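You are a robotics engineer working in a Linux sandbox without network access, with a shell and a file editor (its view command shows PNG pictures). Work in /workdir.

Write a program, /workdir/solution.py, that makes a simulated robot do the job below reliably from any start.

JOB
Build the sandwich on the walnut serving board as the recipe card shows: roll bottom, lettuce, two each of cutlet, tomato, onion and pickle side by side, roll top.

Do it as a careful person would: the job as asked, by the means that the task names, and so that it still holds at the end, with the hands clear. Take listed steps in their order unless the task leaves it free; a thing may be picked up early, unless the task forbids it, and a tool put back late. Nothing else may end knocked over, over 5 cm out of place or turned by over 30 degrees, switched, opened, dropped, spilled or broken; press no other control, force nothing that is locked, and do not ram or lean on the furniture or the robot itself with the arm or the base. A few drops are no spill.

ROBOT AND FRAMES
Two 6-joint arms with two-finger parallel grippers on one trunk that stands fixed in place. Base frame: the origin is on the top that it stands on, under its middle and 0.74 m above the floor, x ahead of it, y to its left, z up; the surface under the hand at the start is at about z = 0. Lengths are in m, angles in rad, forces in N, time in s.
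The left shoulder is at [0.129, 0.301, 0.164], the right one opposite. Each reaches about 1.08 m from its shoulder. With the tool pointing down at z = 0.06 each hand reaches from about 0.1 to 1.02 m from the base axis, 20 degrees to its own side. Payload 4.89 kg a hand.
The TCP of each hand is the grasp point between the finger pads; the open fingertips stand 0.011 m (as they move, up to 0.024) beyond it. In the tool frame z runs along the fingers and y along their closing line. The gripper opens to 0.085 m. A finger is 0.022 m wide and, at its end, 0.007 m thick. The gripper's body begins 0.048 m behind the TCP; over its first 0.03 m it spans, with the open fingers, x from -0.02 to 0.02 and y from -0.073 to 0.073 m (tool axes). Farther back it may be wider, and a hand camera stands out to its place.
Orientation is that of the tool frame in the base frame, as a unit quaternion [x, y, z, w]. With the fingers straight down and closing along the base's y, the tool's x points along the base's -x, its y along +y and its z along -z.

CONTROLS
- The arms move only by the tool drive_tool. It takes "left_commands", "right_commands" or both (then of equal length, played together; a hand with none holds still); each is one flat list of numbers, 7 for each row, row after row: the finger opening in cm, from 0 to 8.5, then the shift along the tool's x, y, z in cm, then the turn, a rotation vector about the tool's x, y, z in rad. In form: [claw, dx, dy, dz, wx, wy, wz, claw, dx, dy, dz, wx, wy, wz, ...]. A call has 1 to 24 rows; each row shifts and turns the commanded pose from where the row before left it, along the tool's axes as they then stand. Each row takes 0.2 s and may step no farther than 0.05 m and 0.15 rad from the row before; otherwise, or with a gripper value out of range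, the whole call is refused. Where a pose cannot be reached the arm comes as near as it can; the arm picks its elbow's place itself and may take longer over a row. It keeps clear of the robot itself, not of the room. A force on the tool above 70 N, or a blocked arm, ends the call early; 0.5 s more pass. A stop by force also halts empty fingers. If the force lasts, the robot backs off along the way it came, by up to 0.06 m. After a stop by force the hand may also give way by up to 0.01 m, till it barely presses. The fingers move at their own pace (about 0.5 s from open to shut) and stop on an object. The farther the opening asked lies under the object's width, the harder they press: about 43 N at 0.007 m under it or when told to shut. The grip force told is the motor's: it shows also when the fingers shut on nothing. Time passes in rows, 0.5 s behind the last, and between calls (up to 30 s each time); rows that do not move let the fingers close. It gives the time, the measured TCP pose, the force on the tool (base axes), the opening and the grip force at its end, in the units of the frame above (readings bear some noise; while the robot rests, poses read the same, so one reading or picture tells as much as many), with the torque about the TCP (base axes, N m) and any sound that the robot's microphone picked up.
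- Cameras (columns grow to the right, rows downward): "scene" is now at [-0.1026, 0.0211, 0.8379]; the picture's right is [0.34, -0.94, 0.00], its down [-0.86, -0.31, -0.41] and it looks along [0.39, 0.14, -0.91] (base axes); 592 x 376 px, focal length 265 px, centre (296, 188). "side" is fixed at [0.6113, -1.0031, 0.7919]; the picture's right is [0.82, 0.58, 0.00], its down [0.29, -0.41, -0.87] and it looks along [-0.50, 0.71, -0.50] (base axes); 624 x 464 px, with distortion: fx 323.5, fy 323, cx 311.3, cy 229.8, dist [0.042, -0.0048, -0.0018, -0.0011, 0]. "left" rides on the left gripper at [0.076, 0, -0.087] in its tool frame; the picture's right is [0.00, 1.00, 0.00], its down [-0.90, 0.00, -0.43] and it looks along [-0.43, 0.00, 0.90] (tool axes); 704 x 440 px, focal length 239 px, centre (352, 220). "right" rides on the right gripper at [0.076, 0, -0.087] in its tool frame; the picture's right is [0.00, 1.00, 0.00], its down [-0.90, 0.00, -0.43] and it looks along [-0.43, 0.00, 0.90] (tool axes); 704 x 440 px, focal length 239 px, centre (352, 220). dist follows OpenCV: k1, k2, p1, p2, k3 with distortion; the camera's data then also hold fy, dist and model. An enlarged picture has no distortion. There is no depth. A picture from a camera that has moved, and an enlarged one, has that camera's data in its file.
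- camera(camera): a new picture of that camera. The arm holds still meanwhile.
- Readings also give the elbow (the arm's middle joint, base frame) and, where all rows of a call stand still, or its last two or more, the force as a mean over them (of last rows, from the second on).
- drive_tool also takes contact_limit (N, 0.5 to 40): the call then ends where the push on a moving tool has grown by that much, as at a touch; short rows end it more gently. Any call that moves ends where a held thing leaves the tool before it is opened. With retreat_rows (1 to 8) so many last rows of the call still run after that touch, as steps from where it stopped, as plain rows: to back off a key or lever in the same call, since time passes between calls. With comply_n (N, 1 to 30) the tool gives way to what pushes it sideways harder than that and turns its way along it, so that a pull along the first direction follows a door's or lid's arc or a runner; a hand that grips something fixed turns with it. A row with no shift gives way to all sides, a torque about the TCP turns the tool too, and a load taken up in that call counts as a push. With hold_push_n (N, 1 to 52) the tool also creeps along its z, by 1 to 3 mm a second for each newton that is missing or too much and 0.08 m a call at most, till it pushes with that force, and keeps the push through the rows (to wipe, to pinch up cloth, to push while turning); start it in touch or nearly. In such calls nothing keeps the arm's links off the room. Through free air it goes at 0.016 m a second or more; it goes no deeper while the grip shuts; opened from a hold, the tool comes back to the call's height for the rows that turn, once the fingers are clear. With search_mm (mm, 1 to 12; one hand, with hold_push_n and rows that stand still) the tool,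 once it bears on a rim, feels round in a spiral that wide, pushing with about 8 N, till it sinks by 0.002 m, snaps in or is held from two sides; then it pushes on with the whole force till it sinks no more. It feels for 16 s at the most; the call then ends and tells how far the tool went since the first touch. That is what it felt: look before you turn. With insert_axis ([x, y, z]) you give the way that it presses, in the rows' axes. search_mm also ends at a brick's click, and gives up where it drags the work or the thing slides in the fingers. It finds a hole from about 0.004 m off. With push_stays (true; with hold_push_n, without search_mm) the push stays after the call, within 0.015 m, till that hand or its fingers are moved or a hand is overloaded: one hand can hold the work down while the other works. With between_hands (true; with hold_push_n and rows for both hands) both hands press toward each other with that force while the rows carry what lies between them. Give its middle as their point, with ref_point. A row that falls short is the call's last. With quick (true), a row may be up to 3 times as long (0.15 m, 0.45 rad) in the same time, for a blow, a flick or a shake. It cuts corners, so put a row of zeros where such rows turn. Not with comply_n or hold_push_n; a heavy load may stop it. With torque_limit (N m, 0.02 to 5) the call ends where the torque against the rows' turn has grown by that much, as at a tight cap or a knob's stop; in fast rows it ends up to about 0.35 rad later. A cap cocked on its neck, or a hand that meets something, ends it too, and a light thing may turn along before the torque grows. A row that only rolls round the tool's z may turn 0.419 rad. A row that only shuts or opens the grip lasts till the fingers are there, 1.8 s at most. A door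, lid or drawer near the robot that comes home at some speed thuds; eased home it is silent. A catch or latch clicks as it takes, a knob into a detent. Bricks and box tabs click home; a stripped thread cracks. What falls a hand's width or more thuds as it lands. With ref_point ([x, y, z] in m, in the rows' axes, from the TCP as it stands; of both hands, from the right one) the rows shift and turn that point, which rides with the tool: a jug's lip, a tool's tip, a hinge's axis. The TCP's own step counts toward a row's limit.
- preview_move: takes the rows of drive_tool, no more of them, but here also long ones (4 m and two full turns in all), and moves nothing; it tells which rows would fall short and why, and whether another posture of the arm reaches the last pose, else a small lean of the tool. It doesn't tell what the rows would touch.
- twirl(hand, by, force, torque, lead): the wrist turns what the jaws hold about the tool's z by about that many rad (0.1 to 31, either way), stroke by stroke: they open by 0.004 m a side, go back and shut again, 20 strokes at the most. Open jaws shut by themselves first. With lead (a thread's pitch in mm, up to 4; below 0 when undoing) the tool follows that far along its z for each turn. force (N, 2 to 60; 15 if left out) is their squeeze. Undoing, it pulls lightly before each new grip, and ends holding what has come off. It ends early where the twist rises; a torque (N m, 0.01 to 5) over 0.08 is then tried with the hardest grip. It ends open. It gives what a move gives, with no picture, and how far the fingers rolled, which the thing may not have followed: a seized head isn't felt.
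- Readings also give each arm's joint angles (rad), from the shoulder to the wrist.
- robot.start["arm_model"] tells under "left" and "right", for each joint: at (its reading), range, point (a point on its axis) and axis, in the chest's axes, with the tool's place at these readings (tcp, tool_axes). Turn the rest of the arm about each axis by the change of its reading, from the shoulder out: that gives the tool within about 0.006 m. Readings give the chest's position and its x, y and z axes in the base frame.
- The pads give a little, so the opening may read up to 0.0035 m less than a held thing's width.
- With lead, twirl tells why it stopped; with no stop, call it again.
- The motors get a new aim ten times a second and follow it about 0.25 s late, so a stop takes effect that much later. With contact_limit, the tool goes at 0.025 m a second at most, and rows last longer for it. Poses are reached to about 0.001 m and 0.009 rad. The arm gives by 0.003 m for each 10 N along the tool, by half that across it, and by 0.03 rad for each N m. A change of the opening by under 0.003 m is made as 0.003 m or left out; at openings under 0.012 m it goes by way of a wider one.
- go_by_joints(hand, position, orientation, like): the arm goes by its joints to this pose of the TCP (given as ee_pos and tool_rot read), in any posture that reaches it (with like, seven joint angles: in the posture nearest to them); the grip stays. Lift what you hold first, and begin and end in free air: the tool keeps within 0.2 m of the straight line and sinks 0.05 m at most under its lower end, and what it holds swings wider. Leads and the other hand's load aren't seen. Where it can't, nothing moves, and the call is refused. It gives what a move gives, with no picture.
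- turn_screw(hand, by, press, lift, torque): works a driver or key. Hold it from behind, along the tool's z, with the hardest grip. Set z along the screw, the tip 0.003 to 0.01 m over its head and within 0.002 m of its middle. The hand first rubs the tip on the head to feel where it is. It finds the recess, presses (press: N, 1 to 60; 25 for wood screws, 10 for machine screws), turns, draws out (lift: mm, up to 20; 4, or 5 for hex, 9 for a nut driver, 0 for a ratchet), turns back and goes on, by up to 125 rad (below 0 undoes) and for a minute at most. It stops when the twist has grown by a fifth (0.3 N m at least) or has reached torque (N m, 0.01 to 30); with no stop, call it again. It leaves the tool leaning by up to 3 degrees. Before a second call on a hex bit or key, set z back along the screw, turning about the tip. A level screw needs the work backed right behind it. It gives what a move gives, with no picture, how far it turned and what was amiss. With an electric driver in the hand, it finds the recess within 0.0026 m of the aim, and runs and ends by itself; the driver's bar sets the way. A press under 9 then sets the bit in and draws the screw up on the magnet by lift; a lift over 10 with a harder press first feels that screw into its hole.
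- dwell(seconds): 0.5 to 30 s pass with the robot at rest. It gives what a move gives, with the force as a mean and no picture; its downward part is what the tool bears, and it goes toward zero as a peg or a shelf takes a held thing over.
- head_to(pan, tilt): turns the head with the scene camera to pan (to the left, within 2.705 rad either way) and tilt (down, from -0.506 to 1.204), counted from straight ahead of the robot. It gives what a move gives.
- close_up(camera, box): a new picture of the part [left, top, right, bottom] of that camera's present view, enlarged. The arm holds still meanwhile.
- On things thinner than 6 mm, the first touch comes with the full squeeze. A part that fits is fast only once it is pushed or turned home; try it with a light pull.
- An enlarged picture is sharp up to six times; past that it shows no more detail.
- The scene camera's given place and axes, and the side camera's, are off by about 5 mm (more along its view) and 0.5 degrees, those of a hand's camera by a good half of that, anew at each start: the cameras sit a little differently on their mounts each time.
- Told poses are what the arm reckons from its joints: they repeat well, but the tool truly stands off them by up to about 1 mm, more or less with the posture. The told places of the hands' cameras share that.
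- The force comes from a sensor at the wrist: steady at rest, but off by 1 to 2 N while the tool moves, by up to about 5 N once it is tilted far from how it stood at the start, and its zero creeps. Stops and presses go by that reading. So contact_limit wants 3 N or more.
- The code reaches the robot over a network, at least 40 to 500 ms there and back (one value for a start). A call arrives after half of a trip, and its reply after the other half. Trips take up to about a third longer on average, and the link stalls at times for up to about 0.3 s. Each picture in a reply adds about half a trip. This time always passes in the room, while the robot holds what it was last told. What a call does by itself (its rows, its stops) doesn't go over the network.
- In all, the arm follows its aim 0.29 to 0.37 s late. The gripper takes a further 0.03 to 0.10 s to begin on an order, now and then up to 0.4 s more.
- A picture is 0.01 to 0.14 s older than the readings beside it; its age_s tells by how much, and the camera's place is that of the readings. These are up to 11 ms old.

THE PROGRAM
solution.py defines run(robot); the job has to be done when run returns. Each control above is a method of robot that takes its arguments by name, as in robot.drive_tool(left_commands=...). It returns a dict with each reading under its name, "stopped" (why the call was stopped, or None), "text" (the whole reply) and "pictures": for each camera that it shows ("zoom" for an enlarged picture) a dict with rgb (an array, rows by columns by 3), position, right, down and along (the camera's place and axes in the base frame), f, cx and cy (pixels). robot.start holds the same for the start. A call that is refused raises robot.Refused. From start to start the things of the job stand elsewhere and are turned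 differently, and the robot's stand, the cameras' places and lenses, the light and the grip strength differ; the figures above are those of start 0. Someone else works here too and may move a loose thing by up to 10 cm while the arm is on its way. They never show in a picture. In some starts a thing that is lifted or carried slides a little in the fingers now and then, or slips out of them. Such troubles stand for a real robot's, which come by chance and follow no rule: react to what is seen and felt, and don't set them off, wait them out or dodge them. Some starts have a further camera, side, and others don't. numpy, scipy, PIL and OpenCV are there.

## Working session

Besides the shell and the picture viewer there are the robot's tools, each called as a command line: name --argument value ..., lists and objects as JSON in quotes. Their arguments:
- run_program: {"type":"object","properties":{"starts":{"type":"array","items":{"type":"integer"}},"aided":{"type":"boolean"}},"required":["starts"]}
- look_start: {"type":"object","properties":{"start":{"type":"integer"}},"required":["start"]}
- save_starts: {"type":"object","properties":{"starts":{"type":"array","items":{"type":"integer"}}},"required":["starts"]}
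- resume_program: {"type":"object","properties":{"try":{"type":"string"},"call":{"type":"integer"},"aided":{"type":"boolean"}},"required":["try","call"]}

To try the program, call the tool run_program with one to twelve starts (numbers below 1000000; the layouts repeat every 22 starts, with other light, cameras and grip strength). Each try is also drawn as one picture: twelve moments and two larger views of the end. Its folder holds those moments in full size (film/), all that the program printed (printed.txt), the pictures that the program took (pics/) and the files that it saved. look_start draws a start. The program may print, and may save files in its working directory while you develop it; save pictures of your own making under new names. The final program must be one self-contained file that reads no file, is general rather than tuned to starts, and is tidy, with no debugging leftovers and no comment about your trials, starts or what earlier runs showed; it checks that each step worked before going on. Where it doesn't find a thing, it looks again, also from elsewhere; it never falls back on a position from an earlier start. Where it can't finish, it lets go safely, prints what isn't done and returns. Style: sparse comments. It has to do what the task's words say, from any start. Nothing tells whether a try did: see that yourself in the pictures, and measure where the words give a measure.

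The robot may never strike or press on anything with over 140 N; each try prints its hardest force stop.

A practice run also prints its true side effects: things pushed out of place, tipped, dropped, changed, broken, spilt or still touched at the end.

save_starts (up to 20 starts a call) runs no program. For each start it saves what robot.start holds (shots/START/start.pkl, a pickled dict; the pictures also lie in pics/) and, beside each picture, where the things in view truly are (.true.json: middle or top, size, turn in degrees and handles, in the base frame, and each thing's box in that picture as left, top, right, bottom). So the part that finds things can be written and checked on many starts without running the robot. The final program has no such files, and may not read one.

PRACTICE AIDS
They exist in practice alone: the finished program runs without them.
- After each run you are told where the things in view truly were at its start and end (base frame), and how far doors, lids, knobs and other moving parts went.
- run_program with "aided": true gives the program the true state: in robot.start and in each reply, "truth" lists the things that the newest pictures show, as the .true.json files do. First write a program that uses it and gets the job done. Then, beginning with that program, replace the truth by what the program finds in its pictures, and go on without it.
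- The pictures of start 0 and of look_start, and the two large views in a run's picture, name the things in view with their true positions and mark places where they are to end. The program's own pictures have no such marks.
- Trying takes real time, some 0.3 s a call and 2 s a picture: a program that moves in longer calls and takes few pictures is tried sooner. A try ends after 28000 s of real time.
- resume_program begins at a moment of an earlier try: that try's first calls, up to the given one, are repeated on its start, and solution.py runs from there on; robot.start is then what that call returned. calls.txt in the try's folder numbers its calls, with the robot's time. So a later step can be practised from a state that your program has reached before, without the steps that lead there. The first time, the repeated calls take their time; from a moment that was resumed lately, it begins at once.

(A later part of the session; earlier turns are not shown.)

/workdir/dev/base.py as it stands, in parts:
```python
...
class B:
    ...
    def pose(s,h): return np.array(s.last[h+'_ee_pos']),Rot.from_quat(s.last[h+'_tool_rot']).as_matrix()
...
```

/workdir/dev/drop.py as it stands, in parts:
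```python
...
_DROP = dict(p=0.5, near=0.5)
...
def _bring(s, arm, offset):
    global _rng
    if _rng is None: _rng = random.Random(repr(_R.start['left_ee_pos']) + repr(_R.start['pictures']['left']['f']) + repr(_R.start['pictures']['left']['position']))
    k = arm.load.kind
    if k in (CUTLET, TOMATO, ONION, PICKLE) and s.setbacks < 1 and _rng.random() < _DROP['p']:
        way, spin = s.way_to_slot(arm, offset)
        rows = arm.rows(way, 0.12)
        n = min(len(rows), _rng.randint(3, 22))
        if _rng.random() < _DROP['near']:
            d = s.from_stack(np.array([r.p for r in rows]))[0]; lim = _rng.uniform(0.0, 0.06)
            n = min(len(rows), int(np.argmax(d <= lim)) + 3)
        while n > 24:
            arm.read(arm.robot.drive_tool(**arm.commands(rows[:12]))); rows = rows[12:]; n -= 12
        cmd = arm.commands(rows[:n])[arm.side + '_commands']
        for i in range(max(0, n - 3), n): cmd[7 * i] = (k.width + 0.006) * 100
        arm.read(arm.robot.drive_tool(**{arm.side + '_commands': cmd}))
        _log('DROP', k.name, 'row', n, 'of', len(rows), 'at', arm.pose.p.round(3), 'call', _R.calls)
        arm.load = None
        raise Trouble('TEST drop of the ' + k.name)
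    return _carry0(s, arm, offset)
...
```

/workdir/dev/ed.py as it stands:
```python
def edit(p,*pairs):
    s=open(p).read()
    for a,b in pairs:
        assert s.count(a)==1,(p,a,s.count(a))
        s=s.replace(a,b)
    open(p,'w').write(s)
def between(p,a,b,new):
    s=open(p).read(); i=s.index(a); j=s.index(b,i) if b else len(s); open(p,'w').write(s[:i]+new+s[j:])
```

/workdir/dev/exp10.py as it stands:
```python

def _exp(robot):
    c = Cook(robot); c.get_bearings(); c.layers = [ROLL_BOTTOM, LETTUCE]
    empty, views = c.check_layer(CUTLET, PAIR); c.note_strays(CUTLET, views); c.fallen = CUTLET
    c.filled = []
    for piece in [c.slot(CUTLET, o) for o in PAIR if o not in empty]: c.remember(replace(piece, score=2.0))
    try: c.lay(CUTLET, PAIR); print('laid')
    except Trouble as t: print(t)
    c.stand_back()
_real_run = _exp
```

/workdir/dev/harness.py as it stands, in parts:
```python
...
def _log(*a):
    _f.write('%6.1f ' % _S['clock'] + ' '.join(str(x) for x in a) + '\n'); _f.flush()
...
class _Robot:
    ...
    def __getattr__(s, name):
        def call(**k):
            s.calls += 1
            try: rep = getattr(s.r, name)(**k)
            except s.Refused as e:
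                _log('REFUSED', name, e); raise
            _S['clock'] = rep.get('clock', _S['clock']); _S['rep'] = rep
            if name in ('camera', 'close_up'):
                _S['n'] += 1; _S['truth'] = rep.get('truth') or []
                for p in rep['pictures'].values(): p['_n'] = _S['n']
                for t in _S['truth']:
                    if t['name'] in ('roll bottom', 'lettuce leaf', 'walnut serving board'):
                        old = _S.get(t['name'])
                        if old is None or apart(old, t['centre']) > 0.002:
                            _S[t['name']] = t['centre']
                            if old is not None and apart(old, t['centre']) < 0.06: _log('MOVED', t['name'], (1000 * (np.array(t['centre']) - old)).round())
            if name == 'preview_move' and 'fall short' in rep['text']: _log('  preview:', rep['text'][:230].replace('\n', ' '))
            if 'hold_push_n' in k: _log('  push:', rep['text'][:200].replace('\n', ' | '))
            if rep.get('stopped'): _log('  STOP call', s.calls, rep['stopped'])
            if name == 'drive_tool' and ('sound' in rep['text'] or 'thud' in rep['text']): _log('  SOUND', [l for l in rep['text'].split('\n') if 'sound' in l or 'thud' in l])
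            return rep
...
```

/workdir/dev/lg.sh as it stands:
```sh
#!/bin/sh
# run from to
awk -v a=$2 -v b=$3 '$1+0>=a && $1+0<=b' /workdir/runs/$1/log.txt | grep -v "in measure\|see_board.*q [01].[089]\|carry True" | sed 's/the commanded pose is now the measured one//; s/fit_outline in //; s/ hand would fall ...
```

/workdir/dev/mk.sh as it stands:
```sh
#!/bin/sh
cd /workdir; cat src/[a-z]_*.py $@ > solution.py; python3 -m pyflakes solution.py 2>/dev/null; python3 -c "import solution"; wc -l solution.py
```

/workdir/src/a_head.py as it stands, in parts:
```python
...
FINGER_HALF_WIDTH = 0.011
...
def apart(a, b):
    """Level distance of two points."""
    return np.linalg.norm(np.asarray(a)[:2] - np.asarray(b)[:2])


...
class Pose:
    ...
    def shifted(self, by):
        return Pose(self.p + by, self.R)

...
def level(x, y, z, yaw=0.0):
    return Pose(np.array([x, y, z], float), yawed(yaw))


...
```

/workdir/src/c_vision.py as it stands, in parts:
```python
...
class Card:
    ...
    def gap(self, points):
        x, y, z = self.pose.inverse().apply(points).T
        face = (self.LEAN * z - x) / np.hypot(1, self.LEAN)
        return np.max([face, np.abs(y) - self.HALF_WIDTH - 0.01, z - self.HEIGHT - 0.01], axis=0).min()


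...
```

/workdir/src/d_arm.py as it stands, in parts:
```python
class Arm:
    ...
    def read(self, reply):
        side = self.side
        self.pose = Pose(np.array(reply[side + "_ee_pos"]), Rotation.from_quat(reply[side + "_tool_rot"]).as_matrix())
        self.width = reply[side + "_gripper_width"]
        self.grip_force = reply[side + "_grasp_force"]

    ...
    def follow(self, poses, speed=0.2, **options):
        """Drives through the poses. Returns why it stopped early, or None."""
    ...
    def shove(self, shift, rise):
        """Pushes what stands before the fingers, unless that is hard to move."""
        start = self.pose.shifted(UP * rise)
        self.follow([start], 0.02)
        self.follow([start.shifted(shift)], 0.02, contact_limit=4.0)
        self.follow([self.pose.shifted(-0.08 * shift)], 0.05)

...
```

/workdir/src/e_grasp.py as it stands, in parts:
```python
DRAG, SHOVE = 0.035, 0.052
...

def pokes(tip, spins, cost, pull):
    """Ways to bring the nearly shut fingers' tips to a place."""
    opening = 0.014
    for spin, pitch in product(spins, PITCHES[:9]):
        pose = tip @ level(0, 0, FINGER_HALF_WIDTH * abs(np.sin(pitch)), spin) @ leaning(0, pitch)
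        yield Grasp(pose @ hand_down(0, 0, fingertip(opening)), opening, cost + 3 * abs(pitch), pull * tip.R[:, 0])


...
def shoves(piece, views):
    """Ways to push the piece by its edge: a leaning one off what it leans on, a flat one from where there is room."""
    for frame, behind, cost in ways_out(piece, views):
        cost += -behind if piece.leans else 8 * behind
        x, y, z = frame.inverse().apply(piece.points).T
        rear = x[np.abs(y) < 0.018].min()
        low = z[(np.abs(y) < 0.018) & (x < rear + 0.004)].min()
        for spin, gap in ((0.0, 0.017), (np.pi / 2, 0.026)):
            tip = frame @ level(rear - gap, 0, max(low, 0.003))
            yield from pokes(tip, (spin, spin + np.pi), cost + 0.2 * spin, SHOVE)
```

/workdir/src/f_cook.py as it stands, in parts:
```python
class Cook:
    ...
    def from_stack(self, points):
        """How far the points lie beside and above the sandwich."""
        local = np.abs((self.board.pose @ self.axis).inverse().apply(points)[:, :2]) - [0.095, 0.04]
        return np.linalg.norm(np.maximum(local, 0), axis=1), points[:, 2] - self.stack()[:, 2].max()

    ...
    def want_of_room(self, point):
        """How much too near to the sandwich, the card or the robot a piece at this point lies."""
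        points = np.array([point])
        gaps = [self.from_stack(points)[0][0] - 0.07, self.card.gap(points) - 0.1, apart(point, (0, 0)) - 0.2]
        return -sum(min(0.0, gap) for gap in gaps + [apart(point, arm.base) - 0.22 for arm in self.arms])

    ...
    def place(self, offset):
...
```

```bash
cd /workdir; f() { dev/lg.sh $1 $2 $3 140 | grep -v "set_opening\|let_go\|push:\|find call\|spot_near\|STOP\|  pick \[\|free call\|check_layer call\|holds_with\|preview"; }; f 045_start18 290 600; echo; f 044_start122 300 1200 | head -75
```

```text
 290.8    measure in inspect [13, 11] cutlet [372. -68.  45.] yaw 81 tilt 0.0 q 1.00 | err [-0.2  2.4  0.5] dyaw -1.0 true tilt 0
 297.5    measure in inspect [15, 17] cutlet [ 417. -144.   24.] yaw 75 tilt 0.0 q 0.80 | err [-0.2  1.4  0. ] dyaw -3.3 true tilt 0
 304.1    approach left open 0.014 cost 0.00 tool tilt 0 twist 0.54 at [ 0.3933 -0.2081  0.0454]
 313.7    feel_down touch None off [ 0.2 -0.3 -0.9]
 326.2    measure in inspect [21, 19] cutlet [ 425. -120.   24.] yaw 76 tilt 0.0 q 0.91 | err [0.1 1.7 0. ] dyaw -2.5 true tilt 0
 331.5    approach left open 0.014 cost 0.00 tool tilt 0 twist -0.90 at [ 0.4147 -0.1789  0.0454]
 341.1    feel_down touch None off [ 0.7  0.  -0. ]
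 355.2    measure in inspect [25, 23] cutlet [435. -75.  24.] yaw 72 tilt 0.0 q 1.00 | err [-0.3  1.1  0. ] dyaw -2.3 true tilt 0
 360.4    approach left open 0.014 cost 0.00 tool tilt 0 twist -0.95 at [ 0.4347 -0.0158  0.0454]
 369.7    feel_down touch None off [0.  0.3 0.4]
 383.5    measure in inspect [27, 29] cutlet [ 427. -118.   24.] yaw 65 tilt 0.0 q 0.92 | err [-0.7  1.1  0. ] dyaw -2.4 true tilt 0
 391.6    approach left open 0.014 cost 0.00 tool tilt 0 twist 2.23 at [ 0.417  -0.1763  0.0454]
 401.1    feel_down touch None off [-0.2 -0.  -0.2]
 417.6    measure in inspect [31, 33] cutlet [446. -75.  20.] yaw 53 tilt 25.9 q 1.00 | err [-0.2  1.2  0.4] dyaw 4.2 true tilt 28
 424.8    approach left open 0.014 cost 0.42 tool tilt 8 twist 1.32 at [ 0.4126 -0.031   0.0425]
 434.4    feel_down touch None off [-0.2 -0.9 -0.9]
 447.5    measure in inspect [35, 37] cutlet [459. -78.  16.] yaw 64 tilt 19.9 q 1.00 | err [-0.4  1.   0.2] dyaw 0.1 true tilt 20
 454.7    approach left open 0.014 cost 0.48 tool tilt 0 twist -2.00 at [ 0.4289 -0.0239  0.0417]
 464.3    feel_down touch None off [ 0.1  0.7 -0.3]
 479.5    measure in inspect [39, 41] cutlet [466. -85.   8.] yaw 64 tilt 0.0 q 1.00 | err [0.  1.2 0. ] dyaw -2.8 true tilt 0
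 484.8    approach left open 0.014 cost 0.00 tool tilt 0 twist 0.16 at [ 0.466  -0.0848  0.0406]
 490.3    feel_down touch 5.6 off [-0.   0.   5.6]
 502.0    measure in inspect [43, 45] cutlet [484. -55.   8.] yaw 65 tilt 0.0 q 1.00 | err [-0.3  1.7  0. ] dyaw -2.0 true tilt 0
 502.0 pick call 154   
 507.9    approach left open 0.071 cost 1.89 tool tilt 8 twist -1.43 at [ 0.4847 -0.0533  0.0243]
 513.9    feel_down touch 1.9 off [ 0.6 -0.6  1.8]
 518.3    feel_down touch None off [-0.4  0.   0.5]
 521.1 place call 164 
 524.4    check_load [47] cutlet [ 361. -152.   65.] yaw 83 tilt 3.5 q 1.00 | err [-0.3  1.5  0. ] dyaw -0.6 true tilt 0
 528.9    feel_down touch None off [ 0.5 -0.6 -0.1]
 536.1    check_layer [48, 49] cutlet [ 361. -153.   47.] yaw 83 tilt 1.4 q 0.94 | err [0.4 1.6 1.7] dyaw -0.8 true tilt 0
 536.1    check_layer [48, 49] cutlet [371. -67.  45.] yaw 83 tilt 4.1 q 0.94 | err [-0.4  3.1  0.2] dyaw -1.3 true tilt 0
 536.1    check_layer empty [] misses [0.2, 2.6]
 536.1 PRINT laid
 536.1 stand_back call 176
 543.8 real 389 cpu 36 calls 179

 302.5    check_layer [7, 8] cutlet [355.  14.  46.] yaw 75 tilt 4.1 q 0.08 | err [ 45.1 -33.2  10.3] dyaw -10.3 true tilt 38
 302.5    check_layer [7, 8] cutlet [352.  97.  46.] yaw 92 tilt 1.8 q 0.89 | err [-0.8  0.3  0.7] dyaw -3.3 true tilt 0
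 302.5    check_layer empty [-0.0445] misses [5.0]
 309.8    measure in inspect [12, 10] cutlet [352.  97.  45.] yaw 92 tilt 0.0 q 0.90 | err [-1.   0.3  0.2] dyaw -3.5 true tilt 0
 319.2    measure in inspect [14, 16] cutlet [309.  48.  36.] yaw 87 tilt 36.8 q 1.00 | err [-0.8  0.9  0.2] dyaw 1.8 true tilt 38
 326.0    approach left open 0.014 cost 0.00 tool tilt 0 twist 0.37 at [0.3511 0.0365 0.0645]
 336.4    feel_down touch None off [-0.4  0.3  0.3]
 354.4    measure in inspect [20, 18] cutlet [295.  53.  25.] yaw 82 tilt 8.9 q 1.00 | err [-0.9  0.4 -0.5] dyaw 0.1 true tilt 10
 361.3    approach left open 0.014 cost 0.00 tool tilt 0 twist 0.31 at [0.3099 0.1205 0.047 ]
 371.9    feel_down touch None off [ 0.6  0.  -0.6]
 395.8    measure in inspect [26, 28] cutlet [293.  49.  24.] yaw 83 tilt 0.0 q 0.85 | err [-1.6  1.3  0. ] dyaw 1.2 true tilt 0
 403.5    approach left open 0.014 cost 0.00 tool tilt 0 twist 0.81 at [ 0.2934 -0.0192  0.0454]
 414.2    feel_down touch None off [ 0.2  0.4 -0. ]
 430.9    measure in inspect [30, 32] cutlet [294.  64.  24.] yaw 82 tilt 0.0 q 0.86 | err [-1.   0.5  0. ] dyaw -0.7 true tilt 0
 440.3    approach left open 0.014 cost 0.00 tool tilt 0 twist -2.36 at [ 0.294  -0.004   0.0454]
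 451.2    feel_down touch None off [ 0.2 -0.3 -0.6]
 470.2    measure in inspect [34, 36] cutlet [294.  80.  24.] yaw 82 tilt 0.0 q 0.88 | err [-0.7  1.2  0. ] dyaw -0.8 true tilt 0
 477.3    approach left open 0.014 cost 0.11 tool tilt 0 twist 0.48 at [0.2943 0.1487 0.0454]
 487.9    feel_down touch None off [ 1.   0.3 -0. ]
 511.9    measure in inspect [42, 44] cutlet [295.  77.  24.] yaw 82 tilt 0.0 q 0.86 | err [-0.5  1.1  0. ] dyaw -0.4 true tilt 0
 522.6    approach left open 0.014 cost 0.00 tool tilt 0 twist -2.85 at [0.3064 0.1445 0.0454]
 533.6    feel_down touch None off [0.4 0.1 0.4]
 559.1    measure in inspect [50, 52] cutlet [294.  71.  24.] yaw 82 tilt 0.0 q 0.88 | err [-1.1  1.   0. ] dyaw -0.3 true tilt 0
 566.3    approach left open 0.014 cost 0.13 tool tilt 0 twist 0.78 at [0.2939 0.0025 0.0454]
 577.0    feel_down touch None off [-0.2  0.4 -0.1]
 593.6    measure in inspect [54, 56] cutlet [295.  85.  24.] yaw 81 tilt 0.0 q 0.90 | err [-1.2  0.8  0. ] dyaw -0.9 true tilt 0
 601.0    approach left open 0.014 cost 0.00 tool tilt 0 twist 0.27 at [0.3067 0.1523 0.0454]
 611.7    feel_down touch None off [-0.6  0.3 -0.4]
 635.5    measure in inspect [62, 64] cutlet [294.  82.  24.] yaw 81 tilt 0.0 q 0.89 | err [-0.9  1.2  0. ] dyaw -0.0 true tilt 0
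 642.3    approach left open 0.014 cost 0.30 tool tilt 8 twist -1.18 at [0.2941 0.1451 0.0467]
 652.9    feel_down touch None off [ 0.1 -0.4 -0.9]
 666.9 MOVED lettuce leaf [3. 0. 0.]
 670.4    measure in inspect [68, 66] cutlet [292.  37.  24.] yaw 79 tilt 0.0 q 0.99 | err [-0.5  0.9  0. ] dyaw 0.2 true tilt 0
 679.6    approach left open 0.014 cost 0.01 tool tilt 0 twist -2.56 at [0.2925 0.1054 0.0454]
 690.2    feel_down touch None off [-0.1 -0.6  0.1]
 715.8    measure in inspect [74, 76] cutlet [293.  34.  24.] yaw 79 tilt 0.0 q 0.99 | err [-0.4  1.4  0. ] dyaw 0.1 true tilt 0
 725.0    approach left open 0.014 cost 0.00 tool tilt 0 twist -2.31 at [ 0.2926 -0.0341  0.0454]
 735.4    feel_down touch None off [-0.   0.6 -0.4]
 753.4    measure in inspect [78, 80] cutlet [292.  45.  24.] yaw 79 tilt 0.0 q 0.97 | err [-0.5  0.6  0. ] dyaw -0.2 true tilt 0
 760.9    approach left open 0.014 cost 0.00 tool tilt 0 twist 0.57 at [0.2925 0.1131 0.0454]
 771.4    feel_down touch None off [ 0.2  0.  -0.3]
 795.3    measure in inspect [86, 88] cutlet [292.  41.  24.] yaw 79 tilt 0.0 q 1.00 | err [-1.  1.  0.] dyaw -0.1 true tilt 0
 803.1    approach left open 0.014 cost 0.00 tool tilt 0 twist 0.82 at [ 0.292  -0.0275  0.0454]
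 813.7    feel_down touch None off [-0.2  0.1 -0.3]
 830.2    measure in inspect [90, 92] cutlet [292.  55.  24.] yaw 78 tilt 0.0 q 0.96 | err [-0.7  0.6  0. ] dyaw -0.5 true tilt 0
 837.3    approach left open 0.014 cost 0.80 tool tilt 8 twist -0.88 at [ 0.2814 -0.0073  0.0467]
 848.0    feel_down touch None off [0.  1.  0.3]
 864.0    measure in inspect [94, 96] cutlet [292.  67.  24.] yaw 81 tilt 0.0 q 0.95 | err [-0.6  1.   0. ] dyaw -0.5 true tilt 0
 873.5    approach left open 0.014 cost 0.00 tool tilt 0 twist -2.82 at [0.3043 0.1345 0.0454]
 884.1    feel_down touch None off [-0.1  0.3  0.2]
 902.5    measure in inspect [100, 98] cutlet [291.  59.  24.] yaw 81 tilt 0.0 q 1.00 | err [-0.4  1.6  0. ] dyaw -0.4 true tilt 0
 912.2    approach left open 0.014 cost 0.01 tool tilt 0 twist 2.13 at [0.2906 0.1181 0.0454]
 922.7    feel_down touch None off [-0.3 -0.3  0.1]
 943.3    measure in inspect [104, 102] cutlet [288.  14.  24.] yaw 76 tilt 0.0 q 1.00 | err [-0.7  1.3  0. ] dyaw -0.8 true tilt 0
 949.6    approach left open 0.014 cost 0.00 tool tilt 0 twist -0.56 at [ 0.2985 -0.0435  0.0454]
 960.4    feel_down touch None off [-0.1  1.  -0. ]
 977.9    measure in inspect [106, 108] cutlet [289.  61.  24.] yaw 65 tilt 0.0 q 0.97 | err [-0.4  0.6  0. ] dyaw -0.3 true tilt 0
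 987.8    approach left open 0.014 cost 0.22 tool tilt 0 twist 2.36 at [0.2886 0.002  0.0454]
 998.4    feel_down touch None off [-0.3  0.2 -0.9]
1019.0    measure in inspect [110, 112] cutlet [296. 105.  24.] yaw 53 tilt 0.0 q 1.00 | err [-0.8  1.   0. ] dyaw 0.0 true tilt 0
1028.1    approach left open 0.014 cost 0.00 tool tilt 0 twist 1.64 at [0.3165 0.1606 0.0454]
1038.7    feel_down touch None off [-0.5  0.9  0.2]
1058.8    measure in inspect [116, 114] cutlet [272.  69.  20.] yaw 37 tilt 21.0 q 1.00 | err [0.6 1.1 0.7] dyaw 3.3 true tilt 21
1058.8 pick call 402   
1067.0    approach left open 0.071 cost 0.28 tool tilt 21 twist 1.51 at [0.2662 0.0686 0.0337]
1074.2    feel_down touch None off [-1.1 -0.4 -0.2]
1077.5 place call 409 
1083.5    check_load [118] cutlet [349.   7.  64.] yaw -90 tilt 3.8 q 1.00 | err [-0.4 -0.4 -0.2] dyaw -1.6 true tilt 4
1089.4    feel_down touch None off [-0.3 -0.   0.1]
1098.9    check_layer [119, 120] cutlet [347.   6.  46.] yaw 92 tilt 2.2 q 1.00 | err [-1.  -1.1  0.9] dyaw -0.4 true tilt 0
1098.9    check_layer [119, 120] cutlet [356. 100.  47.] yaw 91 tilt 3.1 q 1.00 | err [-0.4  0.5  1.7] dyaw -3.0 true tilt 0
1098.9    check_layer empty [0.0445] misses [2.6]
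1098.9 PRINT the cutlet couldn't be laid
1098.9 stand_back call 421
1106.7 real 1033 cpu 66 calls 423
```

```bash
cd /workdir; grep "STOP\|approach" runs/044_start122/log.txt | cut -c1-110 | head -16
cat > /tmp/e.py <<'EOF'
exec(open('dev/ed.py').read())
edit('src/e_grasp.py',
('''def pokes(tip, spins, cost, pull):
    """Ways to bring the nearly shut fingers' tips to a place."""
    opening = 0.014
''','''def pokes(tip, spins, cost, pull, opening=0.014):
    """Ways to bring the nearly shut fingers' tips to a place."""
'''),
('''        for spin, gap in ((0.0, 0.017), (np.pi / 2, 0.026)):
            tip = frame @ level(rear - gap, 0, max(low, 0.003))
            yield from pokes(tip, (spin, spin + np.pi), cost + 0.2 * spin, SHOVE)
''','''        tip = frame @ level(rear - FINGER_HALF_WIDTH - 0.006, 0, max(low, 0.003))
        yield from pokes(tip, (0, np.pi), cost, SHOVE)
        for aside in (-0.006, 0.0, 0.006):
            yield from pokes(tip @ level(0, aside, 0), (0, np.pi), cost + 0.3 + 50 * abs(aside), SHOVE, 0.004)
'''))
edit('src/f_cook.py',
('''        gaps = [self.from_stack(points)[0][0] - 0.07, self.card.gap(points) - 0.1, apart(point, (0, 0)) - 0.2]
''','''        gaps = [self.from_stack(points)[0][0] - 0.07, apart(point, self.board.pose.p) - 0.13,
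                self.card.gap(points) - 0.1, apart(point, (0, 0)) - 0.2]
'''))
EOF
python3 /tmp/e.py; dev/mk.sh dev/harness.py dev/exp10.py; rm -f log.txt
```

```text
 326.0    approach left open 0.014 cost 0.00 tool tilt 0 twist 0.37 at [0.3511 0.0365 0.0645]
 361.3    approach left open 0.014 cost 0.00 tool tilt 0 twist 0.31 at [0.3099 0.1205 0.047 ]
 375.8   STOP call 61 stopped in row 6 (left hand): the force on the tool changed by as much as was asked; the
 403.5    approach left open 0.014 cost 0.00 tool tilt 0 twist 0.81 at [ 0.2934 -0.0192  0.0454]
 418.5   STOP call 85 stopped in row 8 (left hand): the force on the tool changed by as much as was asked; the
 440.3    approach left open 0.014 cost 0.00 tool tilt 0 twist -2.36 at [ 0.294  -0.004   0.0454]
 455.7   STOP call 102 stopped in row 9 (left hand): the force on the tool changed by as much as was asked; th
 477.3    approach left open 0.014 cost 0.11 tool tilt 0 twist 0.48 at [0.2943 0.1487 0.0454]
 491.6   STOP call 119 stopped in row 5 (left hand): the force on the tool changed by as much as was asked; th
 522.6    approach left open 0.014 cost 0.00 tool tilt 0 twist -2.85 at [0.3064 0.1445 0.0454]
 537.4   STOP call 143 stopped in row 6 (left hand): the force on the tool changed by as much as was asked; th
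 566.3    approach left open 0.014 cost 0.13 tool tilt 0 twist 0.78 at [0.2939 0.0025 0.0454]
 581.2   STOP call 167 stopped in row 8 (left hand): the force on the tool changed by as much as was asked; th
 601.0    approach left open 0.014 cost 0.00 tool tilt 0 twist 0.27 at [0.3067 0.1523 0.0454]
 615.5   STOP call 184 stopped in row 5 (left hand): the force on the tool changed by as much as was asked; th
 642.3    approach left open 0.014 cost 0.30 tool tilt 8 twist -1.18 at [0.2941 0.1451 0.0467]
1555 solution.py
```

resume_program --try "042_start122" --call 130 --aided true

```text
start 122: the program ran to its end; ended at 520 s after 133 calls; force stops 0; side effects: none; picture: runs/046_start122/film.png
truly, at the start (base frame, m): roll bottom middle [0.271, 0.46, 0.01], turned 24.0 degrees; lettuce leaf middle [0.475, -0.206, 0.019], its own corners [[0.476, -0.141, 0.017], [0.425, -0.245, 0.018], [0.474, -0.269, 0.018], [0.526, -0.166, 0.017]], 100% lying open; fried cutlet middle [0.213, 0.201, 0.019], turned -38.0 degrees; fried cutlet middle [0.463, 0.156, 0.008], turned 12.0 degrees; tomato slice middle [0.231, -0.185, 0.011], turned 138.0 degrees; tomato slice middle [0.061, -0.246, 0.005], turned -50.0 degrees; red onion slice middle [0.212, -0.025, 0.005], turned 138.0 degrees; red onion slice middle [0.467, -0.368, 0.005], turned 164.0 degrees; pickle chip middle [0.368, -0.231, 0.011], turned 103.0 degrees; pickle chip middle [0.307, -0.231, 0.011], turned 154.0 degrees; roll top middle [0.268, 0.344, 0.013], turned 4.0 degrees; walnut serving board middle [0.35, 0.05, 0.008], turned -90.0 degrees; recipe card middle [0.64, 0.159, 0.133], turned -85.0 degrees; small draining rack middle [0.304, 0.242, 0.007], turned -95.0 degrees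; upturned relish dish middle [0.475, -0.206, 0.01], turned -116.0 degrees; white prep mat middle [0.313, -0.229, 0.003], turned -92.0 degrees
truly, at the end (base frame, m): roll bottom middle [0.353, 0.051, 0.026], turned -90.0 degrees; lettuce leaf middle [0.353, 0.053, 0.037], its own corners [[0.322, 0.111, 0.037], [0.328, -0.005, 0.037], [0.382, -0.002, 0.038], [0.378, 0.113, 0.037]], 100% lying open; fried cutlet middle [0.349, 0.005, 0.045], turned 0.0 degrees; fried cutlet middle [0.353, 0.099, 0.045], turned 3.0 degrees; tomato slice middle [0.231, -0.185, 0.011], turned 138.0 degrees; tomato slice middle [0.061, -0.246, 0.005], turned -50.0 degrees; red onion slice middle [0.212, -0.025, 0.005], turned 138.0 degrees; red onion slice middle [0.467, -0.368, 0.005], turned 164.0 degrees; pickle chip middle [0.368, -0.231, 0.011], turned 103.0 degrees; pickle chip middle [0.307, -0.231, 0.011], turned 154.0 degrees; roll top middle [0.268, 0.344, 0.013], turned 4.0 degrees; walnut serving board middle [0.35, 0.05, 0.008], turned -90.0 degrees
510 laid
```

```bash
cd /workdir; cat > dev/f.sh <<'EOF'
#!/bin/sh
/workdir/dev/lg.sh $1 $2 $3 140 | grep -v "set_opening\|let_go\|push:\|find call\|spot_near\|  pick \[\|free call\|check_layer call\|holds_with\|preview\|touch None\|check_layer \[\|look_past" | sed 's/(left hand).*//; s/(right hand).*//; s/measure in inspect//'
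EOF
chmod +x dev/f.sh; dev/f.sh $(ls runs | tail -1) 300 1300 | head -70
```

```text
 304.1    check_layer empty [-0.0445] misses [5.1]
 311.4     [12, 10] cutlet [352.  97.  45.] yaw 92 tilt 0.0 q 0.90 | err [-0.7  0.2 -0.4] dyaw -3.5 true tilt 0
 321.2     [14, 16] cutlet [309.  48.  36.] yaw 87 tilt 36.7 q 1.00 | err [-0.8  0.9  0.1] dyaw 1.9 true tilt 38
 328.5    approach left open 0.014 cost 0.00 tool tilt 0 twist 0.37 at [0.3511 0.0364 0.0644]
 356.9     [20, 18] cutlet [295.  54.  26.] yaw 82 tilt 8.8 q 1.00 | err [-0.5  0.5 -0.4] dyaw 0.5 true tilt 10
 363.8    approach left open 0.004 cost 0.00 tool tilt 0 twist -1.07 at [0.2987 0.114  0.0464]
 391.9     [24, 22] cutlet [293.  10.  24.] yaw 83 tilt 0.0 q 1.00 | err [-1.1  0.8  0. ] dyaw 0.0 true tilt 0
 398.9    approach left open 0.004 cost 0.00 tool tilt 0 twist -0.91 at [0.2929 0.0693 0.0454]
 413.3   STOP call 78 stopped in row 5 
 424.7     [28, 26] cutlet [293.   1.  24.] yaw 83 tilt 0.0 q 1.00 | err [-0.7  1.2  0. ] dyaw -0.4 true tilt 0
 435.1    approach left open 0.004 cost 0.00 tool tilt 0 twist 2.25 at [0.2933 0.0607 0.0454]
 466.8     [32, 30] cutlet [293. -44.  24.] yaw 81 tilt 0.0 q 1.00 | err [-0.6  1.1  0. ] dyaw -1.1 true tilt 0
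 466.8 pick call 105   
 473.3    approach left open 0.071 cost 0.01 tool tilt 0 twist -0.89 at [ 0.2934 -0.0439  0.039 ]
 483.9 place call 112 
 487.0    check_load [34] cutlet [349.   6.  65.] yaw 91 tilt 0.6 q 1.00 | err [-0.4  0.9 -0.4] dyaw -0.4 true tilt 1
 502.2    check_layer empty [0.0445] misses [1.0]
 510.5     [40, 38] cutlet [353.  99.  45.] yaw 90 tilt 0.0 q 1.00 | err [-0.5 -0.1  0.3] dyaw -3.2 true tilt 0
 510.5 PRINT laid
 510.5 stand_back call 131
 520.0 real 362 cpu 28 calls 133
```

```bash
cd /workdir; cat > /tmp/e.py <<'EOF'
exec(open('dev/ed.py').read())
edit('dev/harness.py',("_log('  STOP call', s.calls, rep['stopped'])","_log('  STOP call', s.calls, 'F', rep['left_ft_force' if 'left_commands' in k else 'right_ft_force'], rep['stopped'])"))
edit('src/d_arm.py',("self.follow([start.shifted(shift)], 0.02, contact_limit=4.0)","self.follow([start.shifted(shift)], 0.012, contact_limit=4.0)"))
EOF
python3 /tmp/e.py; cat > dev/drop_cut.py <<'EOF'
_DROP.update(p=0.8, near=1.0, lim=0.035)
RECIPE = RECIPE[:3]
EOF
sed -i "s/_rng.uniform(0.0, 0.06)/_rng.uniform(0.0, _DROP.get('lim', 0.06))/; s/s.setbacks < 1 and/s.setbacks < 1 and len(s.filled) + _rng.random() > 0.6 and/" dev/drop.py; cp -r src old/src7; dev/mk.sh dev/harness.py dev/drop.py dev/drop_cut.py; rm -f log.txt
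```

```text
1574 solution.py
```

run_program --starts '[1,4,7,9,12,14,15,19]' --aided true

```text
start 1: the program ran to its end; ended at 322 s after 195 calls; force stops 0; side effects: none; picture: runs/047_start1/film.png
truly, at the start (base frame, m): roll bottom middle [0.251, 0.513, 0.01], turned 2.0 degrees; lettuce leaf middle [0.487, -0.191, 0.019], its own corners [[0.481, -0.126, 0.017], [0.442, -0.235, 0.018], [0.493, -0.254, 0.018], [0.534, -0.145, 0.017]], 100% lying open; fried cutlet middle [0.212, 0.226, 0.021], turned -111.0 degrees; fried cutlet middle [0.478, 0.216, 0.008], turned 8.0 degrees; tomato slice middle [0.278, -0.277, 0.011], turned 179.0 degrees; tomato slice middle [0.195, 0.111, 0.005], turned 64.0 degrees; red onion slice middle [0.235, -0.385, 0.005], turned -167.0 degrees; red onion slice middle [0.492, 0.046, 0.005], turned -46.0 degrees; pickle chip middle [0.213, -0.008, 0.005], turned 140.0 degrees; pickle chip middle [0.341, -0.252, 0.011], turned -177.0 degrees; roll top middle [0.319, 0.385, 0.013], turned 4.0 degrees; walnut serving board middle [0.339, 0.043, 0.008], turned -94.0 degrees; upturned relish dish middle [0.487, -0.191, 0.01], turned -110.0 degrees; recipe card middle [0.65, 0.067, 0.133], turned -89.0 degrees; small draining rack middle [0.301, 0.264, 0.007], turned -88.0 degrees; white prep mat middle [0.29, -0.225, 0.003], turned -90.0 degrees
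truly, at the end (base frame, m): roll bottom middle [0.338, 0.042, 0.026], turned -97.0 degrees; lettuce leaf middle [0.338, 0.044, 0.037], its own corners [[0.314, 0.105, 0.038], [0.307, -0.011, 0.037], [0.361, -0.014, 0.038], [0.37, 0.101, 0.037]], 100% lying open; fried cutlet middle [0.341, 0.089, 0.045], turned 176.0 degrees; fried cutlet middle [0.333, -0.003, 0.045], turned -4.0 degrees; tomato slice middle [0.278, -0.277, 0.011], turned 179.0 degrees; tomato slice middle [0.195, 0.111, 0.005], turned 64.0 degrees; red onion slice middle [0.235, -0.385, 0.005], turned -167.0 degrees; red onion slice middle [0.492, 0.046, 0.005], turned -46.0 degrees; pickle chip middle [0.213, -0.008, 0.005], turned 140.0 degrees; pickle chip middle [0.341, -0.252, 0.011], turned -177.0 degrees; roll top middle [0.319, 0.385, 0.013], turned 4.0 degrees; walnut serving board middle [0.339, 0.043, 0.008], turned -94.0 degrees
177 Trying again: TEST drop of the cutlet.
322 The sandwich is built.

start 4: the program ran to its end; ended at 233 s after 140 calls; force stops 0; side effects: none; picture: runs/047_start4/film.png
truly, at the start (base frame, m): roll bottom middle [0.41, 0.413, 0.01], turned 156.0 degrees; lettuce leaf middle [0.442, -0.26, 0.019], its own corners [[0.416, -0.2, 0.017], [0.413, -0.316, 0.018], [0.467, -0.318, 0.018], [0.472, -0.202, 0.017]], 100% lying open; fried cutlet middle [0.122, 0.145, 0.015], turned 88.0 degrees; fried cutlet middle [0.355, 0.142, 0.02], turned 92.0 degrees; tomato slice middle [0.245, -0.374, 0.011], turned -83.0 degrees; tomato slice middle [0.31, -0.302, 0.011], turned 88.0 degrees; red onion slice middle [0.266, -0.544, 0.005], turned -103.0 degrees; red onion slice middle [0.179, -0.119, 0.005], turned 180.0 degrees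; pickle chip middle [0.176, -0.362, 0.011], turned -124.0 degrees; pickle chip middle [0.369, -0.402, 0.005], turned 125.0 degrees; roll top middle [0.336, 0.286, 0.013], turned 175.0 degrees; walnut serving board middle [0.375, -0.031, 0.008], turned -93.0 degrees; recipe card middle [0.647, 0.015, 0.133], turned -91.0 degrees; small draining rack middle [0.249, 0.158, 0.007], turned -93.0 degrees
truly, at the end (base frame, m): roll bottom middle [0.375, -0.032, 0.026], turned 85.0 degrees; lettuce leaf middle [0.375, -0.03, 0.037], its own corners [[0.35, 0.03, 0.038], [0.345, -0.086, 0.037], [0.399, -0.088, 0.038], [0.406, 0.027, 0.037]], 100% lying open; fried cutlet middle [0.379, 0.012, 0.045], turned -4.0 degrees; fried cutlet middle [0.371, -0.075, 0.045], turned -3.0 degrees; tomato slice middle [0.245, -0.374, 0.011], turned -83.0 degrees; tomato slice middle [0.31, -0.302, 0.011], turned 88.0 degrees; red onion slice middle [0.266, -0.544, 0.005], turned -103.0 degrees; red onion slice middle [0.179, -0.119, 0.005], turned 180.0 degrees; pickle chip middle [0.176, -0.362, 0.011], turned -124.0 degrees; pickle chip middle [0.369, -0.402, 0.005], turned 125.0 degrees; roll top middle [0.336, 0.286, 0.013], turned 175.0 degrees; walnut serving board middle [0.375, -0.031, 0.008], turned -93.0 degrees; fork cup middle [0.17, 1.025, 0.043], turned -90.0 degrees
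232 The sandwich is built.

start 7: the program ran to its end; ended at 249 s after 161 calls; force stops 0; side effects: none; picture: runs/047_start7/film.png
truly, at the start (base frame, m): roll bottom middle [0.186, 0.626, 0.01], turned 95.0 degrees; lettuce leaf middle [0.425, -0.076, 0.019], its own corners [[0.384, -0.026, 0.017], [0.412, -0.138, 0.018], [0.465, -0.126, 0.018], [0.44, -0.013, 0.017]], 100% lying open; fried cutlet middle [0.268, 0.335, 0.021], turned -124.0 degrees; fried cutlet middle [0.391, 0.331, 0.021], turned 162.0 degrees; tomato slice middle [0.166, -0.049, 0.008], turned -34.0 degrees; tomato slice middle [0.471, 0.069, 0.005], turned -67.0 degrees; red onion slice middle [0.175, -0.322, 0.005], turned 89.0 degrees; red onion slice middle [0.212, 0.091, 0.005], turned 58.0 degrees; pickle chip middle [0.317, -0.19, 0.011], turned -168.0 degrees; pickle chip middle [0.071, -0.096, 0.005], turned -42.0 degrees; roll top middle [0.325, 0.463, 0.013], turned 0.0 degrees; walnut serving board middle [0.35, 0.15, 0.008], turned -90.0 degrees; upturned relish dish middle [0.425, -0.076, 0.01], turned -77.0 degrees; small draining rack middle [0.322, 0.361, 0.007], turned -94.0 degrees; recipe card middle [0.655, 0.113, 0.133], turned -87.0 degrees; white prep mat middle [0.256, -0.129, 0.003], turned -99.0 degrees
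truly, at the end (base frame, m): roll bottom middle [0.35, 0.15, 0.026], turned 90.0 degrees; lettuce leaf middle [0.35, 0.15, 0.037], its own corners [[0.32, 0.208, 0.038], [0.324, 0.092, 0.037], [0.378, 0.093, 0.038], [0.376, 0.209, 0.037]], 100% lying open; fried cutlet middle [0.35, 0.198, 0.045], turned -179.0 degrees; fried cutlet middle [0.35, 0.109, 0.045], turned 180.0 degrees; tomato slice middle [0.166, -0.049, 0.008], turned -34.0 degrees; tomato slice middle [0.471, 0.069, 0.005], turned -67.0 degrees; red onion slice middle [0.175, -0.322, 0.005], turned 89.0 degrees; red onion slice middle [0.212, 0.091, 0.005], turned 58.0 degrees; pickle chip middle [0.317, -0.19, 0.011], turned -168.0 degrees; pickle chip middle [0.071, -0.096, 0.005], turned -42.0 degrees; roll top middle [0.325, 0.463, 0.013], turned 0.0 degrees; walnut serving board middle [0.35, 0.15, 0.008], turned -90.0 degrees; pepperoni pizza slice middle [0.11, -0.965, 0.01], turned -4.0 degrees; basil pizza slice middle [0.26, -0.965, 0.01], turned 4.0 degrees
187 Trying again: TEST drop of the cutlet.
249 The sandwich is built.

start 9: the program ran to its end; ended at 395 s after 215 calls; force stops 0; side effects: none; picture: runs/047_start9/film.png
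truly, at the start (base frame, m): roll bottom middle [0.23, 0.587, 0.01], turned 127.0 degrees; lettuce leaf middle [0.458, -0.252, 0.019], its own corners [[0.445, -0.188, 0.017], [0.418, -0.301, 0.018], [0.471, -0.314, 0.018], [0.5, -0.202, 0.017]], 100% lying open; fried cutlet middle [0.283, 0.246, 0.021], turned -119.0 degrees; fried cutlet middle [0.46, 0.254, 0.021], turned -8.0 degrees; tomato slice middle [0.242, -0.154, 0.011], turned -64.0 degrees; tomato slice middle [0.468, 0.05, 0.005], turned -54.0 degrees; red onion slice middle [0.337, -0.262, 0.011], turned -130.0 degrees; red onion slice middle [0.146, -0.122, 0.005], turned 177.0 degrees; pickle chip middle [0.144, 0.107, 0.005], turned 6.0 degrees; pickle chip middle [0.242, -0.26, 0.011], turned 77.0 degrees; roll top middle [0.43, 0.399, 0.013], turned 6.0 degrees; walnut serving board middle [0.35, 0.05, 0.008], turned -90.0 degrees; recipe card middle [0.628, 0.0, 0.133], turned -89.0 degrees; small draining rack middle [0.364, 0.264, 0.007], turned -89.0 degrees; white prep mat middle [0.303, -0.262, 0.003], turned -91.0 degrees
truly, at the end (base frame, m): roll bottom middle [0.349, 0.048, 0.026], turned 89.0 degrees; lettuce leaf middle [0.347, 0.051, 0.037], its own corners [[0.319, 0.11, 0.038], [0.32, -0.006, 0.037], [0.375, -0.005, 0.038], [0.375, 0.111, 0.037]], 100% lying open; fried cutlet middle [0.35, 0.095, 0.045], turned -179.0 degrees; fried cutlet middle [0.347, 0.003, 0.045], turned 0.0 degrees; tomato slice middle [0.242, -0.154, 0.011], turned -64.0 degrees; tomato slice middle [0.468, 0.05, 0.005], turned -54.0 degrees; red onion slice middle [0.337, -0.262, 0.011], turned -130.0 degrees; red onion slice middle [0.146, -0.122, 0.005], turned 177.0 degrees; pickle chip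 middle [0.144, 0.107, 0.005], turned 6.0 degrees; pickle chip middle [0.242, -0.26, 0.011], turned 77.0 degrees; roll top middle [0.43, 0.399, 0.013], turned 6.0 degrees; walnut serving board middle [0.35, 0.05, 0.008], turned -90.0 degrees
253 Trying again: TEST drop of the cutlet.
335 Trying again: the cutlet slipped from the fingers.
395 The sandwich is built.

start 12: the program ran to its end; ended at 353 s after 185 calls; force stops 0; side effects: none; picture: runs/047_start12/film.png
truly, at the start (base frame, m): roll bottom middle [0.271, 0.46, 0.01], turned 24.0 degrees; lettuce leaf middle [0.475, -0.206, 0.019], its own corners [[0.476, -0.141, 0.017], [0.425, -0.245, 0.018], [0.474, -0.269, 0.018], [0.526, -0.166, 0.017]], 100% lying open; fried cutlet middle [0.213, 0.201, 0.019], turned -38.0 degrees; fried cutlet middle [0.463, 0.156, 0.008], turned 12.0 degrees; tomato slice middle [0.231, -0.185, 0.011], turned 138.0 degrees; tomato slice middle [0.061, -0.246, 0.005], turned -50.0 degrees; red onion slice middle [0.212, -0.025, 0.005], turned 138.0 degrees; red onion slice middle [0.467, -0.368, 0.005], turned 164.0 degrees; pickle chip middle [0.368, -0.231, 0.011], turned 103.0 degrees; pickle chip middle [0.307, -0.231, 0.011], turned 154.0 degrees; roll top middle [0.268, 0.344, 0.013], turned 4.0 degrees; walnut serving board middle [0.35, 0.05, 0.008], turned -90.0 degrees; recipe card middle [0.64, 0.159, 0.133], turned -85.0 degrees; upturned relish dish middle [0.475, -0.206, 0.01], turned -116.0 degrees; white prep mat middle [0.313, -0.229, 0.003], turned -92.0 degrees; small draining rack middle [0.304, 0.242, 0.007], turned -95.0 degrees
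truly, at the end (base frame, m): roll bottom middle [0.35, 0.05, 0.026], turned -92.0 degrees; lettuce leaf middle [0.35, 0.053, 0.037], its own corners [[0.32, 0.112, 0.038], [0.324, -0.004, 0.037], [0.379, -0.003, 0.038], [0.376, 0.113, 0.037]], 100% lying open; fried cutlet middle [0.347, 0.007, 0.045], turned -2.0 degrees; fried cutlet middle [0.351, 0.096, 0.045], turned 0.0 degrees; tomato slice middle [0.231, -0.185, 0.011], turned 138.0 degrees; tomato slice middle [0.061, -0.246, 0.005], turned -50.0 degrees; red onion slice middle [0.212, -0.025, 0.005], turned 138.0 degrees; red onion slice middle [0.467, -0.368, 0.005], turned 164.0 degrees; pickle chip middle [0.368, -0.231, 0.011], turned 103.0 degrees; pickle chip middle [0.307, -0.231, 0.011], turned 154.0 degrees; roll top middle [0.268, 0.344, 0.013], turned 4.0 degrees; walnut serving board middle [0.35, 0.05, 0.008], turned -90.0 degrees
188 Trying again: TEST drop of the cutlet.
352 The sandwich is built.

start 14: the program ran to its end; ended at 294 s after 175 calls; force stops 0; side effects: none; picture: runs/047_start14/film.png
truly, at the start (base frame, m): roll bottom middle [0.326, 0.43, 0.01], turned -8.0 degrees; lettuce leaf middle [0.465, -0.304, 0.019], its own corners [[0.447, -0.241, 0.017], [0.428, -0.355, 0.018], [0.481, -0.364, 0.018], [0.503, -0.251, 0.017]], 100% lying open; fried cutlet middle [0.21, 0.124, 0.017], turned 133.0 degrees; fried cutlet middle [0.409, 0.146, 0.021], turned -151.0 degrees; tomato slice middle [0.126, -0.169, 0.005], turned -94.0 degrees; tomato slice middle [0.24, -0.064, 0.005], turned -175.0 degrees; red onion slice middle [0.198, -0.326, 0.009], turned 169.0 degrees; red onion slice middle [0.434, -0.491, 0.005], turned 122.0 degrees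; pickle chip middle [0.332, -0.339, 0.011], turned 154.0 degrees; pickle chip middle [0.486, -0.165, 0.005], turned 103.0 degrees; roll top middle [0.354, 0.273, 0.013], turned 5.0 degrees; walnut serving board middle [0.35, -0.05, 0.008], turned -90.0 degrees; recipe card middle [0.633, -0.038, 0.133], turned -94.0 degrees; upturned relish dish middle [0.464, -0.304, 0.01], turned -100.0 degrees; small draining rack middle [0.324, 0.165, 0.007], turned -90.0 degrees; white prep mat middle [0.29, -0.325, 0.003], turned -90.0 degrees
truly, at the end (base frame, m): roll bottom middle [0.349, -0.054, 0.026], turned -89.0 degrees; lettuce leaf middle [0.346, -0.05, 0.037], its own corners [[0.316, 0.008, 0.038], [0.321, -0.108, 0.037], [0.376, -0.106, 0.038], [0.372, 0.01, 0.037]], 100% lying open; fried cutlet middle [0.348, -0.093, 0.045], turned 179.0 degrees; fried cutlet middle [0.35, -0.005, 0.045], turned 180.0 degrees; tomato slice middle [0.126, -0.169, 0.005], turned -94.0 degrees; tomato slice middle [0.24, -0.064, 0.005], turned -175.0 degrees; red onion slice middle [0.198, -0.326, 0.009], turned 169.0 degrees; red onion slice middle [0.434, -0.491, 0.005], turned 122.0 degrees; pickle chip middle [0.332, -0.339, 0.011], turned 154.0 degrees; pickle chip middle [0.486, -0.165, 0.005], turned 103.0 degrees; roll top middle [0.354, 0.273, 0.013], turned 5.0 degrees; walnut serving board middle [0.35, -0.05, 0.008], turned -90.0 degrees; fork cup middle [0.17, 1.025, 0.043], turned -90.0 degrees
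173 Trying again: TEST drop of the cutlet.
294 The sandwich is built.

start 15: the program ran to its end; ended at 371 s after 197 calls; force stops 0; side effects: none; picture: runs/047_start15/film.png
truly, at the start (base frame, m): roll bottom middle [0.415, 0.493, 0.01], turned 164.0 degrees; lettuce leaf middle [0.481, -0.178, 0.019], its own corners [[0.447, -0.121, 0.017], [0.458, -0.237, 0.018], [0.513, -0.232, 0.018], [0.504, -0.117, 0.017]], 100% lying open; fried cutlet middle [0.255, 0.232, 0.021], turned 82.0 degrees; fried cutlet middle [0.485, 0.178, 0.008], turned 179.0 degrees; tomato slice middle [0.248, -0.153, 0.011], turned -90.0 degrees; tomato slice middle [0.336, 0.113, 0.005], turned -77.0 degrees; red onion slice middle [0.148, 0.036, 0.005], turned 23.0 degrees; red onion slice middle [0.338, -0.175, 0.011], turned -173.0 degrees; pickle chip middle [0.121, -0.277, 0.005], turned 179.0 degrees; pickle chip middle [0.52, -0.347, 0.005], turned 147.0 degrees; roll top middle [0.26, 0.387, 0.013], turned 1.0 degrees; walnut serving board middle [0.356, -0.019, 0.008], turned 6.0 degrees; upturned relish dish middle [0.481, -0.178, 0.01], turned -85.0 degrees; recipe card middle [0.644, 0.092, 0.133], turned -85.0 degrees; small draining rack middle [0.285, 0.263, 0.007], turned -97.0 degrees; white prep mat middle [0.29, -0.225, 0.003], turned -90.0 degrees
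truly, at the end (base frame, m): roll bottom middle [0.357, -0.019, 0.026], turned -174.0 degrees; lettuce leaf middle [0.358, -0.019, 0.037], its own corners [[0.305, -0.057, 0.038], [0.42, -0.036, 0.037], [0.41, 0.018, 0.038], [0.295, -0.001, 0.037]], 100% lying open; fried cutlet middle [0.313, -0.024, 0.045], turned 97.0 degrees; fried cutlet middle [0.4, -0.014, 0.045], turned -83.0 degrees; tomato slice middle [0.248, -0.153, 0.011], turned -90.0 degrees; tomato slice middle [0.339, 0.123, 0.005], turned -86.0 degrees; red onion slice middle [0.148, 0.036, 0.005], turned 23.0 degrees; red onion slice middle [0.338, -0.175, 0.011], turned -173.0 degrees; pickle chip middle [0.121, -0.277, 0.005], turned 179.0 degrees; pickle chip middle [0.52, -0.347, 0.005], turned 147.0 degrees; roll top middle [0.26, 0.387, 0.013], turned 1.0 degrees; walnut serving board middle [0.356, -0.019, 0.008], turned 6.0 degrees
174 Trying again: TEST drop of the cutlet.
250 Trying again: the cutlet slipped from the fingers.
371 The sandwich is built.

start 19: the program ran to its end; ended at 363 s after 232 calls; force stops 0; side effects: none; picture: runs/047_start19/film.png
truly, at the start (base frame, m): roll bottom middle [0.173, 0.681, 0.01], turned -126.0 degrees; lettuce leaf middle [0.402, -0.11, 0.019], its own corners [[0.383, -0.047, 0.017], [0.367, -0.162, 0.018], [0.421, -0.17, 0.018], [0.439, -0.056, 0.017]], 100% lying open; fried cutlet middle [0.211, 0.353, 0.021], turned 5.0 degrees; fried cutlet middle [0.369, 0.437, 0.021], turned 91.0 degrees; tomato slice middle [0.024, 0.096, 0.005], turned 117.0 degrees; tomato slice middle [0.253, 0.015, 0.011], turned -76.0 degrees; red onion slice middle [0.171, -0.141, 0.011], turned 107.0 degrees; red onion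 slice middle [0.196, -0.26, 0.005], turned -174.0 degrees; pickle chip middle [0.348, -0.263, 0.005], turned 121.0 degrees; pickle chip middle [0.262, -0.126, 0.011], turned 40.0 degrees; roll top middle [0.219, 0.514, 0.013], turned -1.0 degrees; walnut serving board middle [0.265, 0.199, 0.008], turned 105.0 degrees; recipe card middle [0.537, 0.291, 0.133], turned -88.0 degrees; white prep mat middle [0.24, -0.075, 0.003], turned -90.0 degrees; small draining rack middle [0.29, 0.405, 0.007], turned -90.0 degrees
truly, at the end (base frame, m): roll bottom middle [0.267, 0.192, 0.026], turned -76.0 degrees; lettuce leaf middle [0.288, 0.105, 0.026], its own corners [[0.244, 0.151, 0.038], [0.278, 0.049, 0.004], [0.329, 0.066, 0.005], [0.298, 0.167, 0.037]], 100% lying open; fried cutlet middle [0.257, 0.239, 0.044], turned 14.0 degrees; fried cutlet middle [0.278, 0.154, 0.045], turned 14.0 degrees; tomato slice middle [0.024, 0.096, 0.005], turned 117.0 degrees; tomato slice middle [0.253, 0.015, 0.011], turned -76.0 degrees; red onion slice middle [0.171, -0.141, 0.011], turned 107.0 degrees; red onion slice middle [0.196, -0.26, 0.005], turned -174.0 degrees; pickle chip middle [0.348, -0.263, 0.005], turned 121.0 degrees; pickle chip middle [0.262, -0.126, 0.011], turned 40.0 degrees; roll top middle [0.219, 0.514, 0.013], turned -1.0 degrees; walnut serving board middle [0.265, 0.199, 0.008], turned 105.0 degrees; basil pizza slice middle [0.21, -0.915, 0.01], turned 4.0 degrees; pepperoni pizza slice middle [0.06, -0.915, 0.01], turned -4.0 degrees
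175 Trying again: TEST drop of the cutlet.
271 Trying again: the cutlet slipped from the fingers.
363 The sandwich is built.
```

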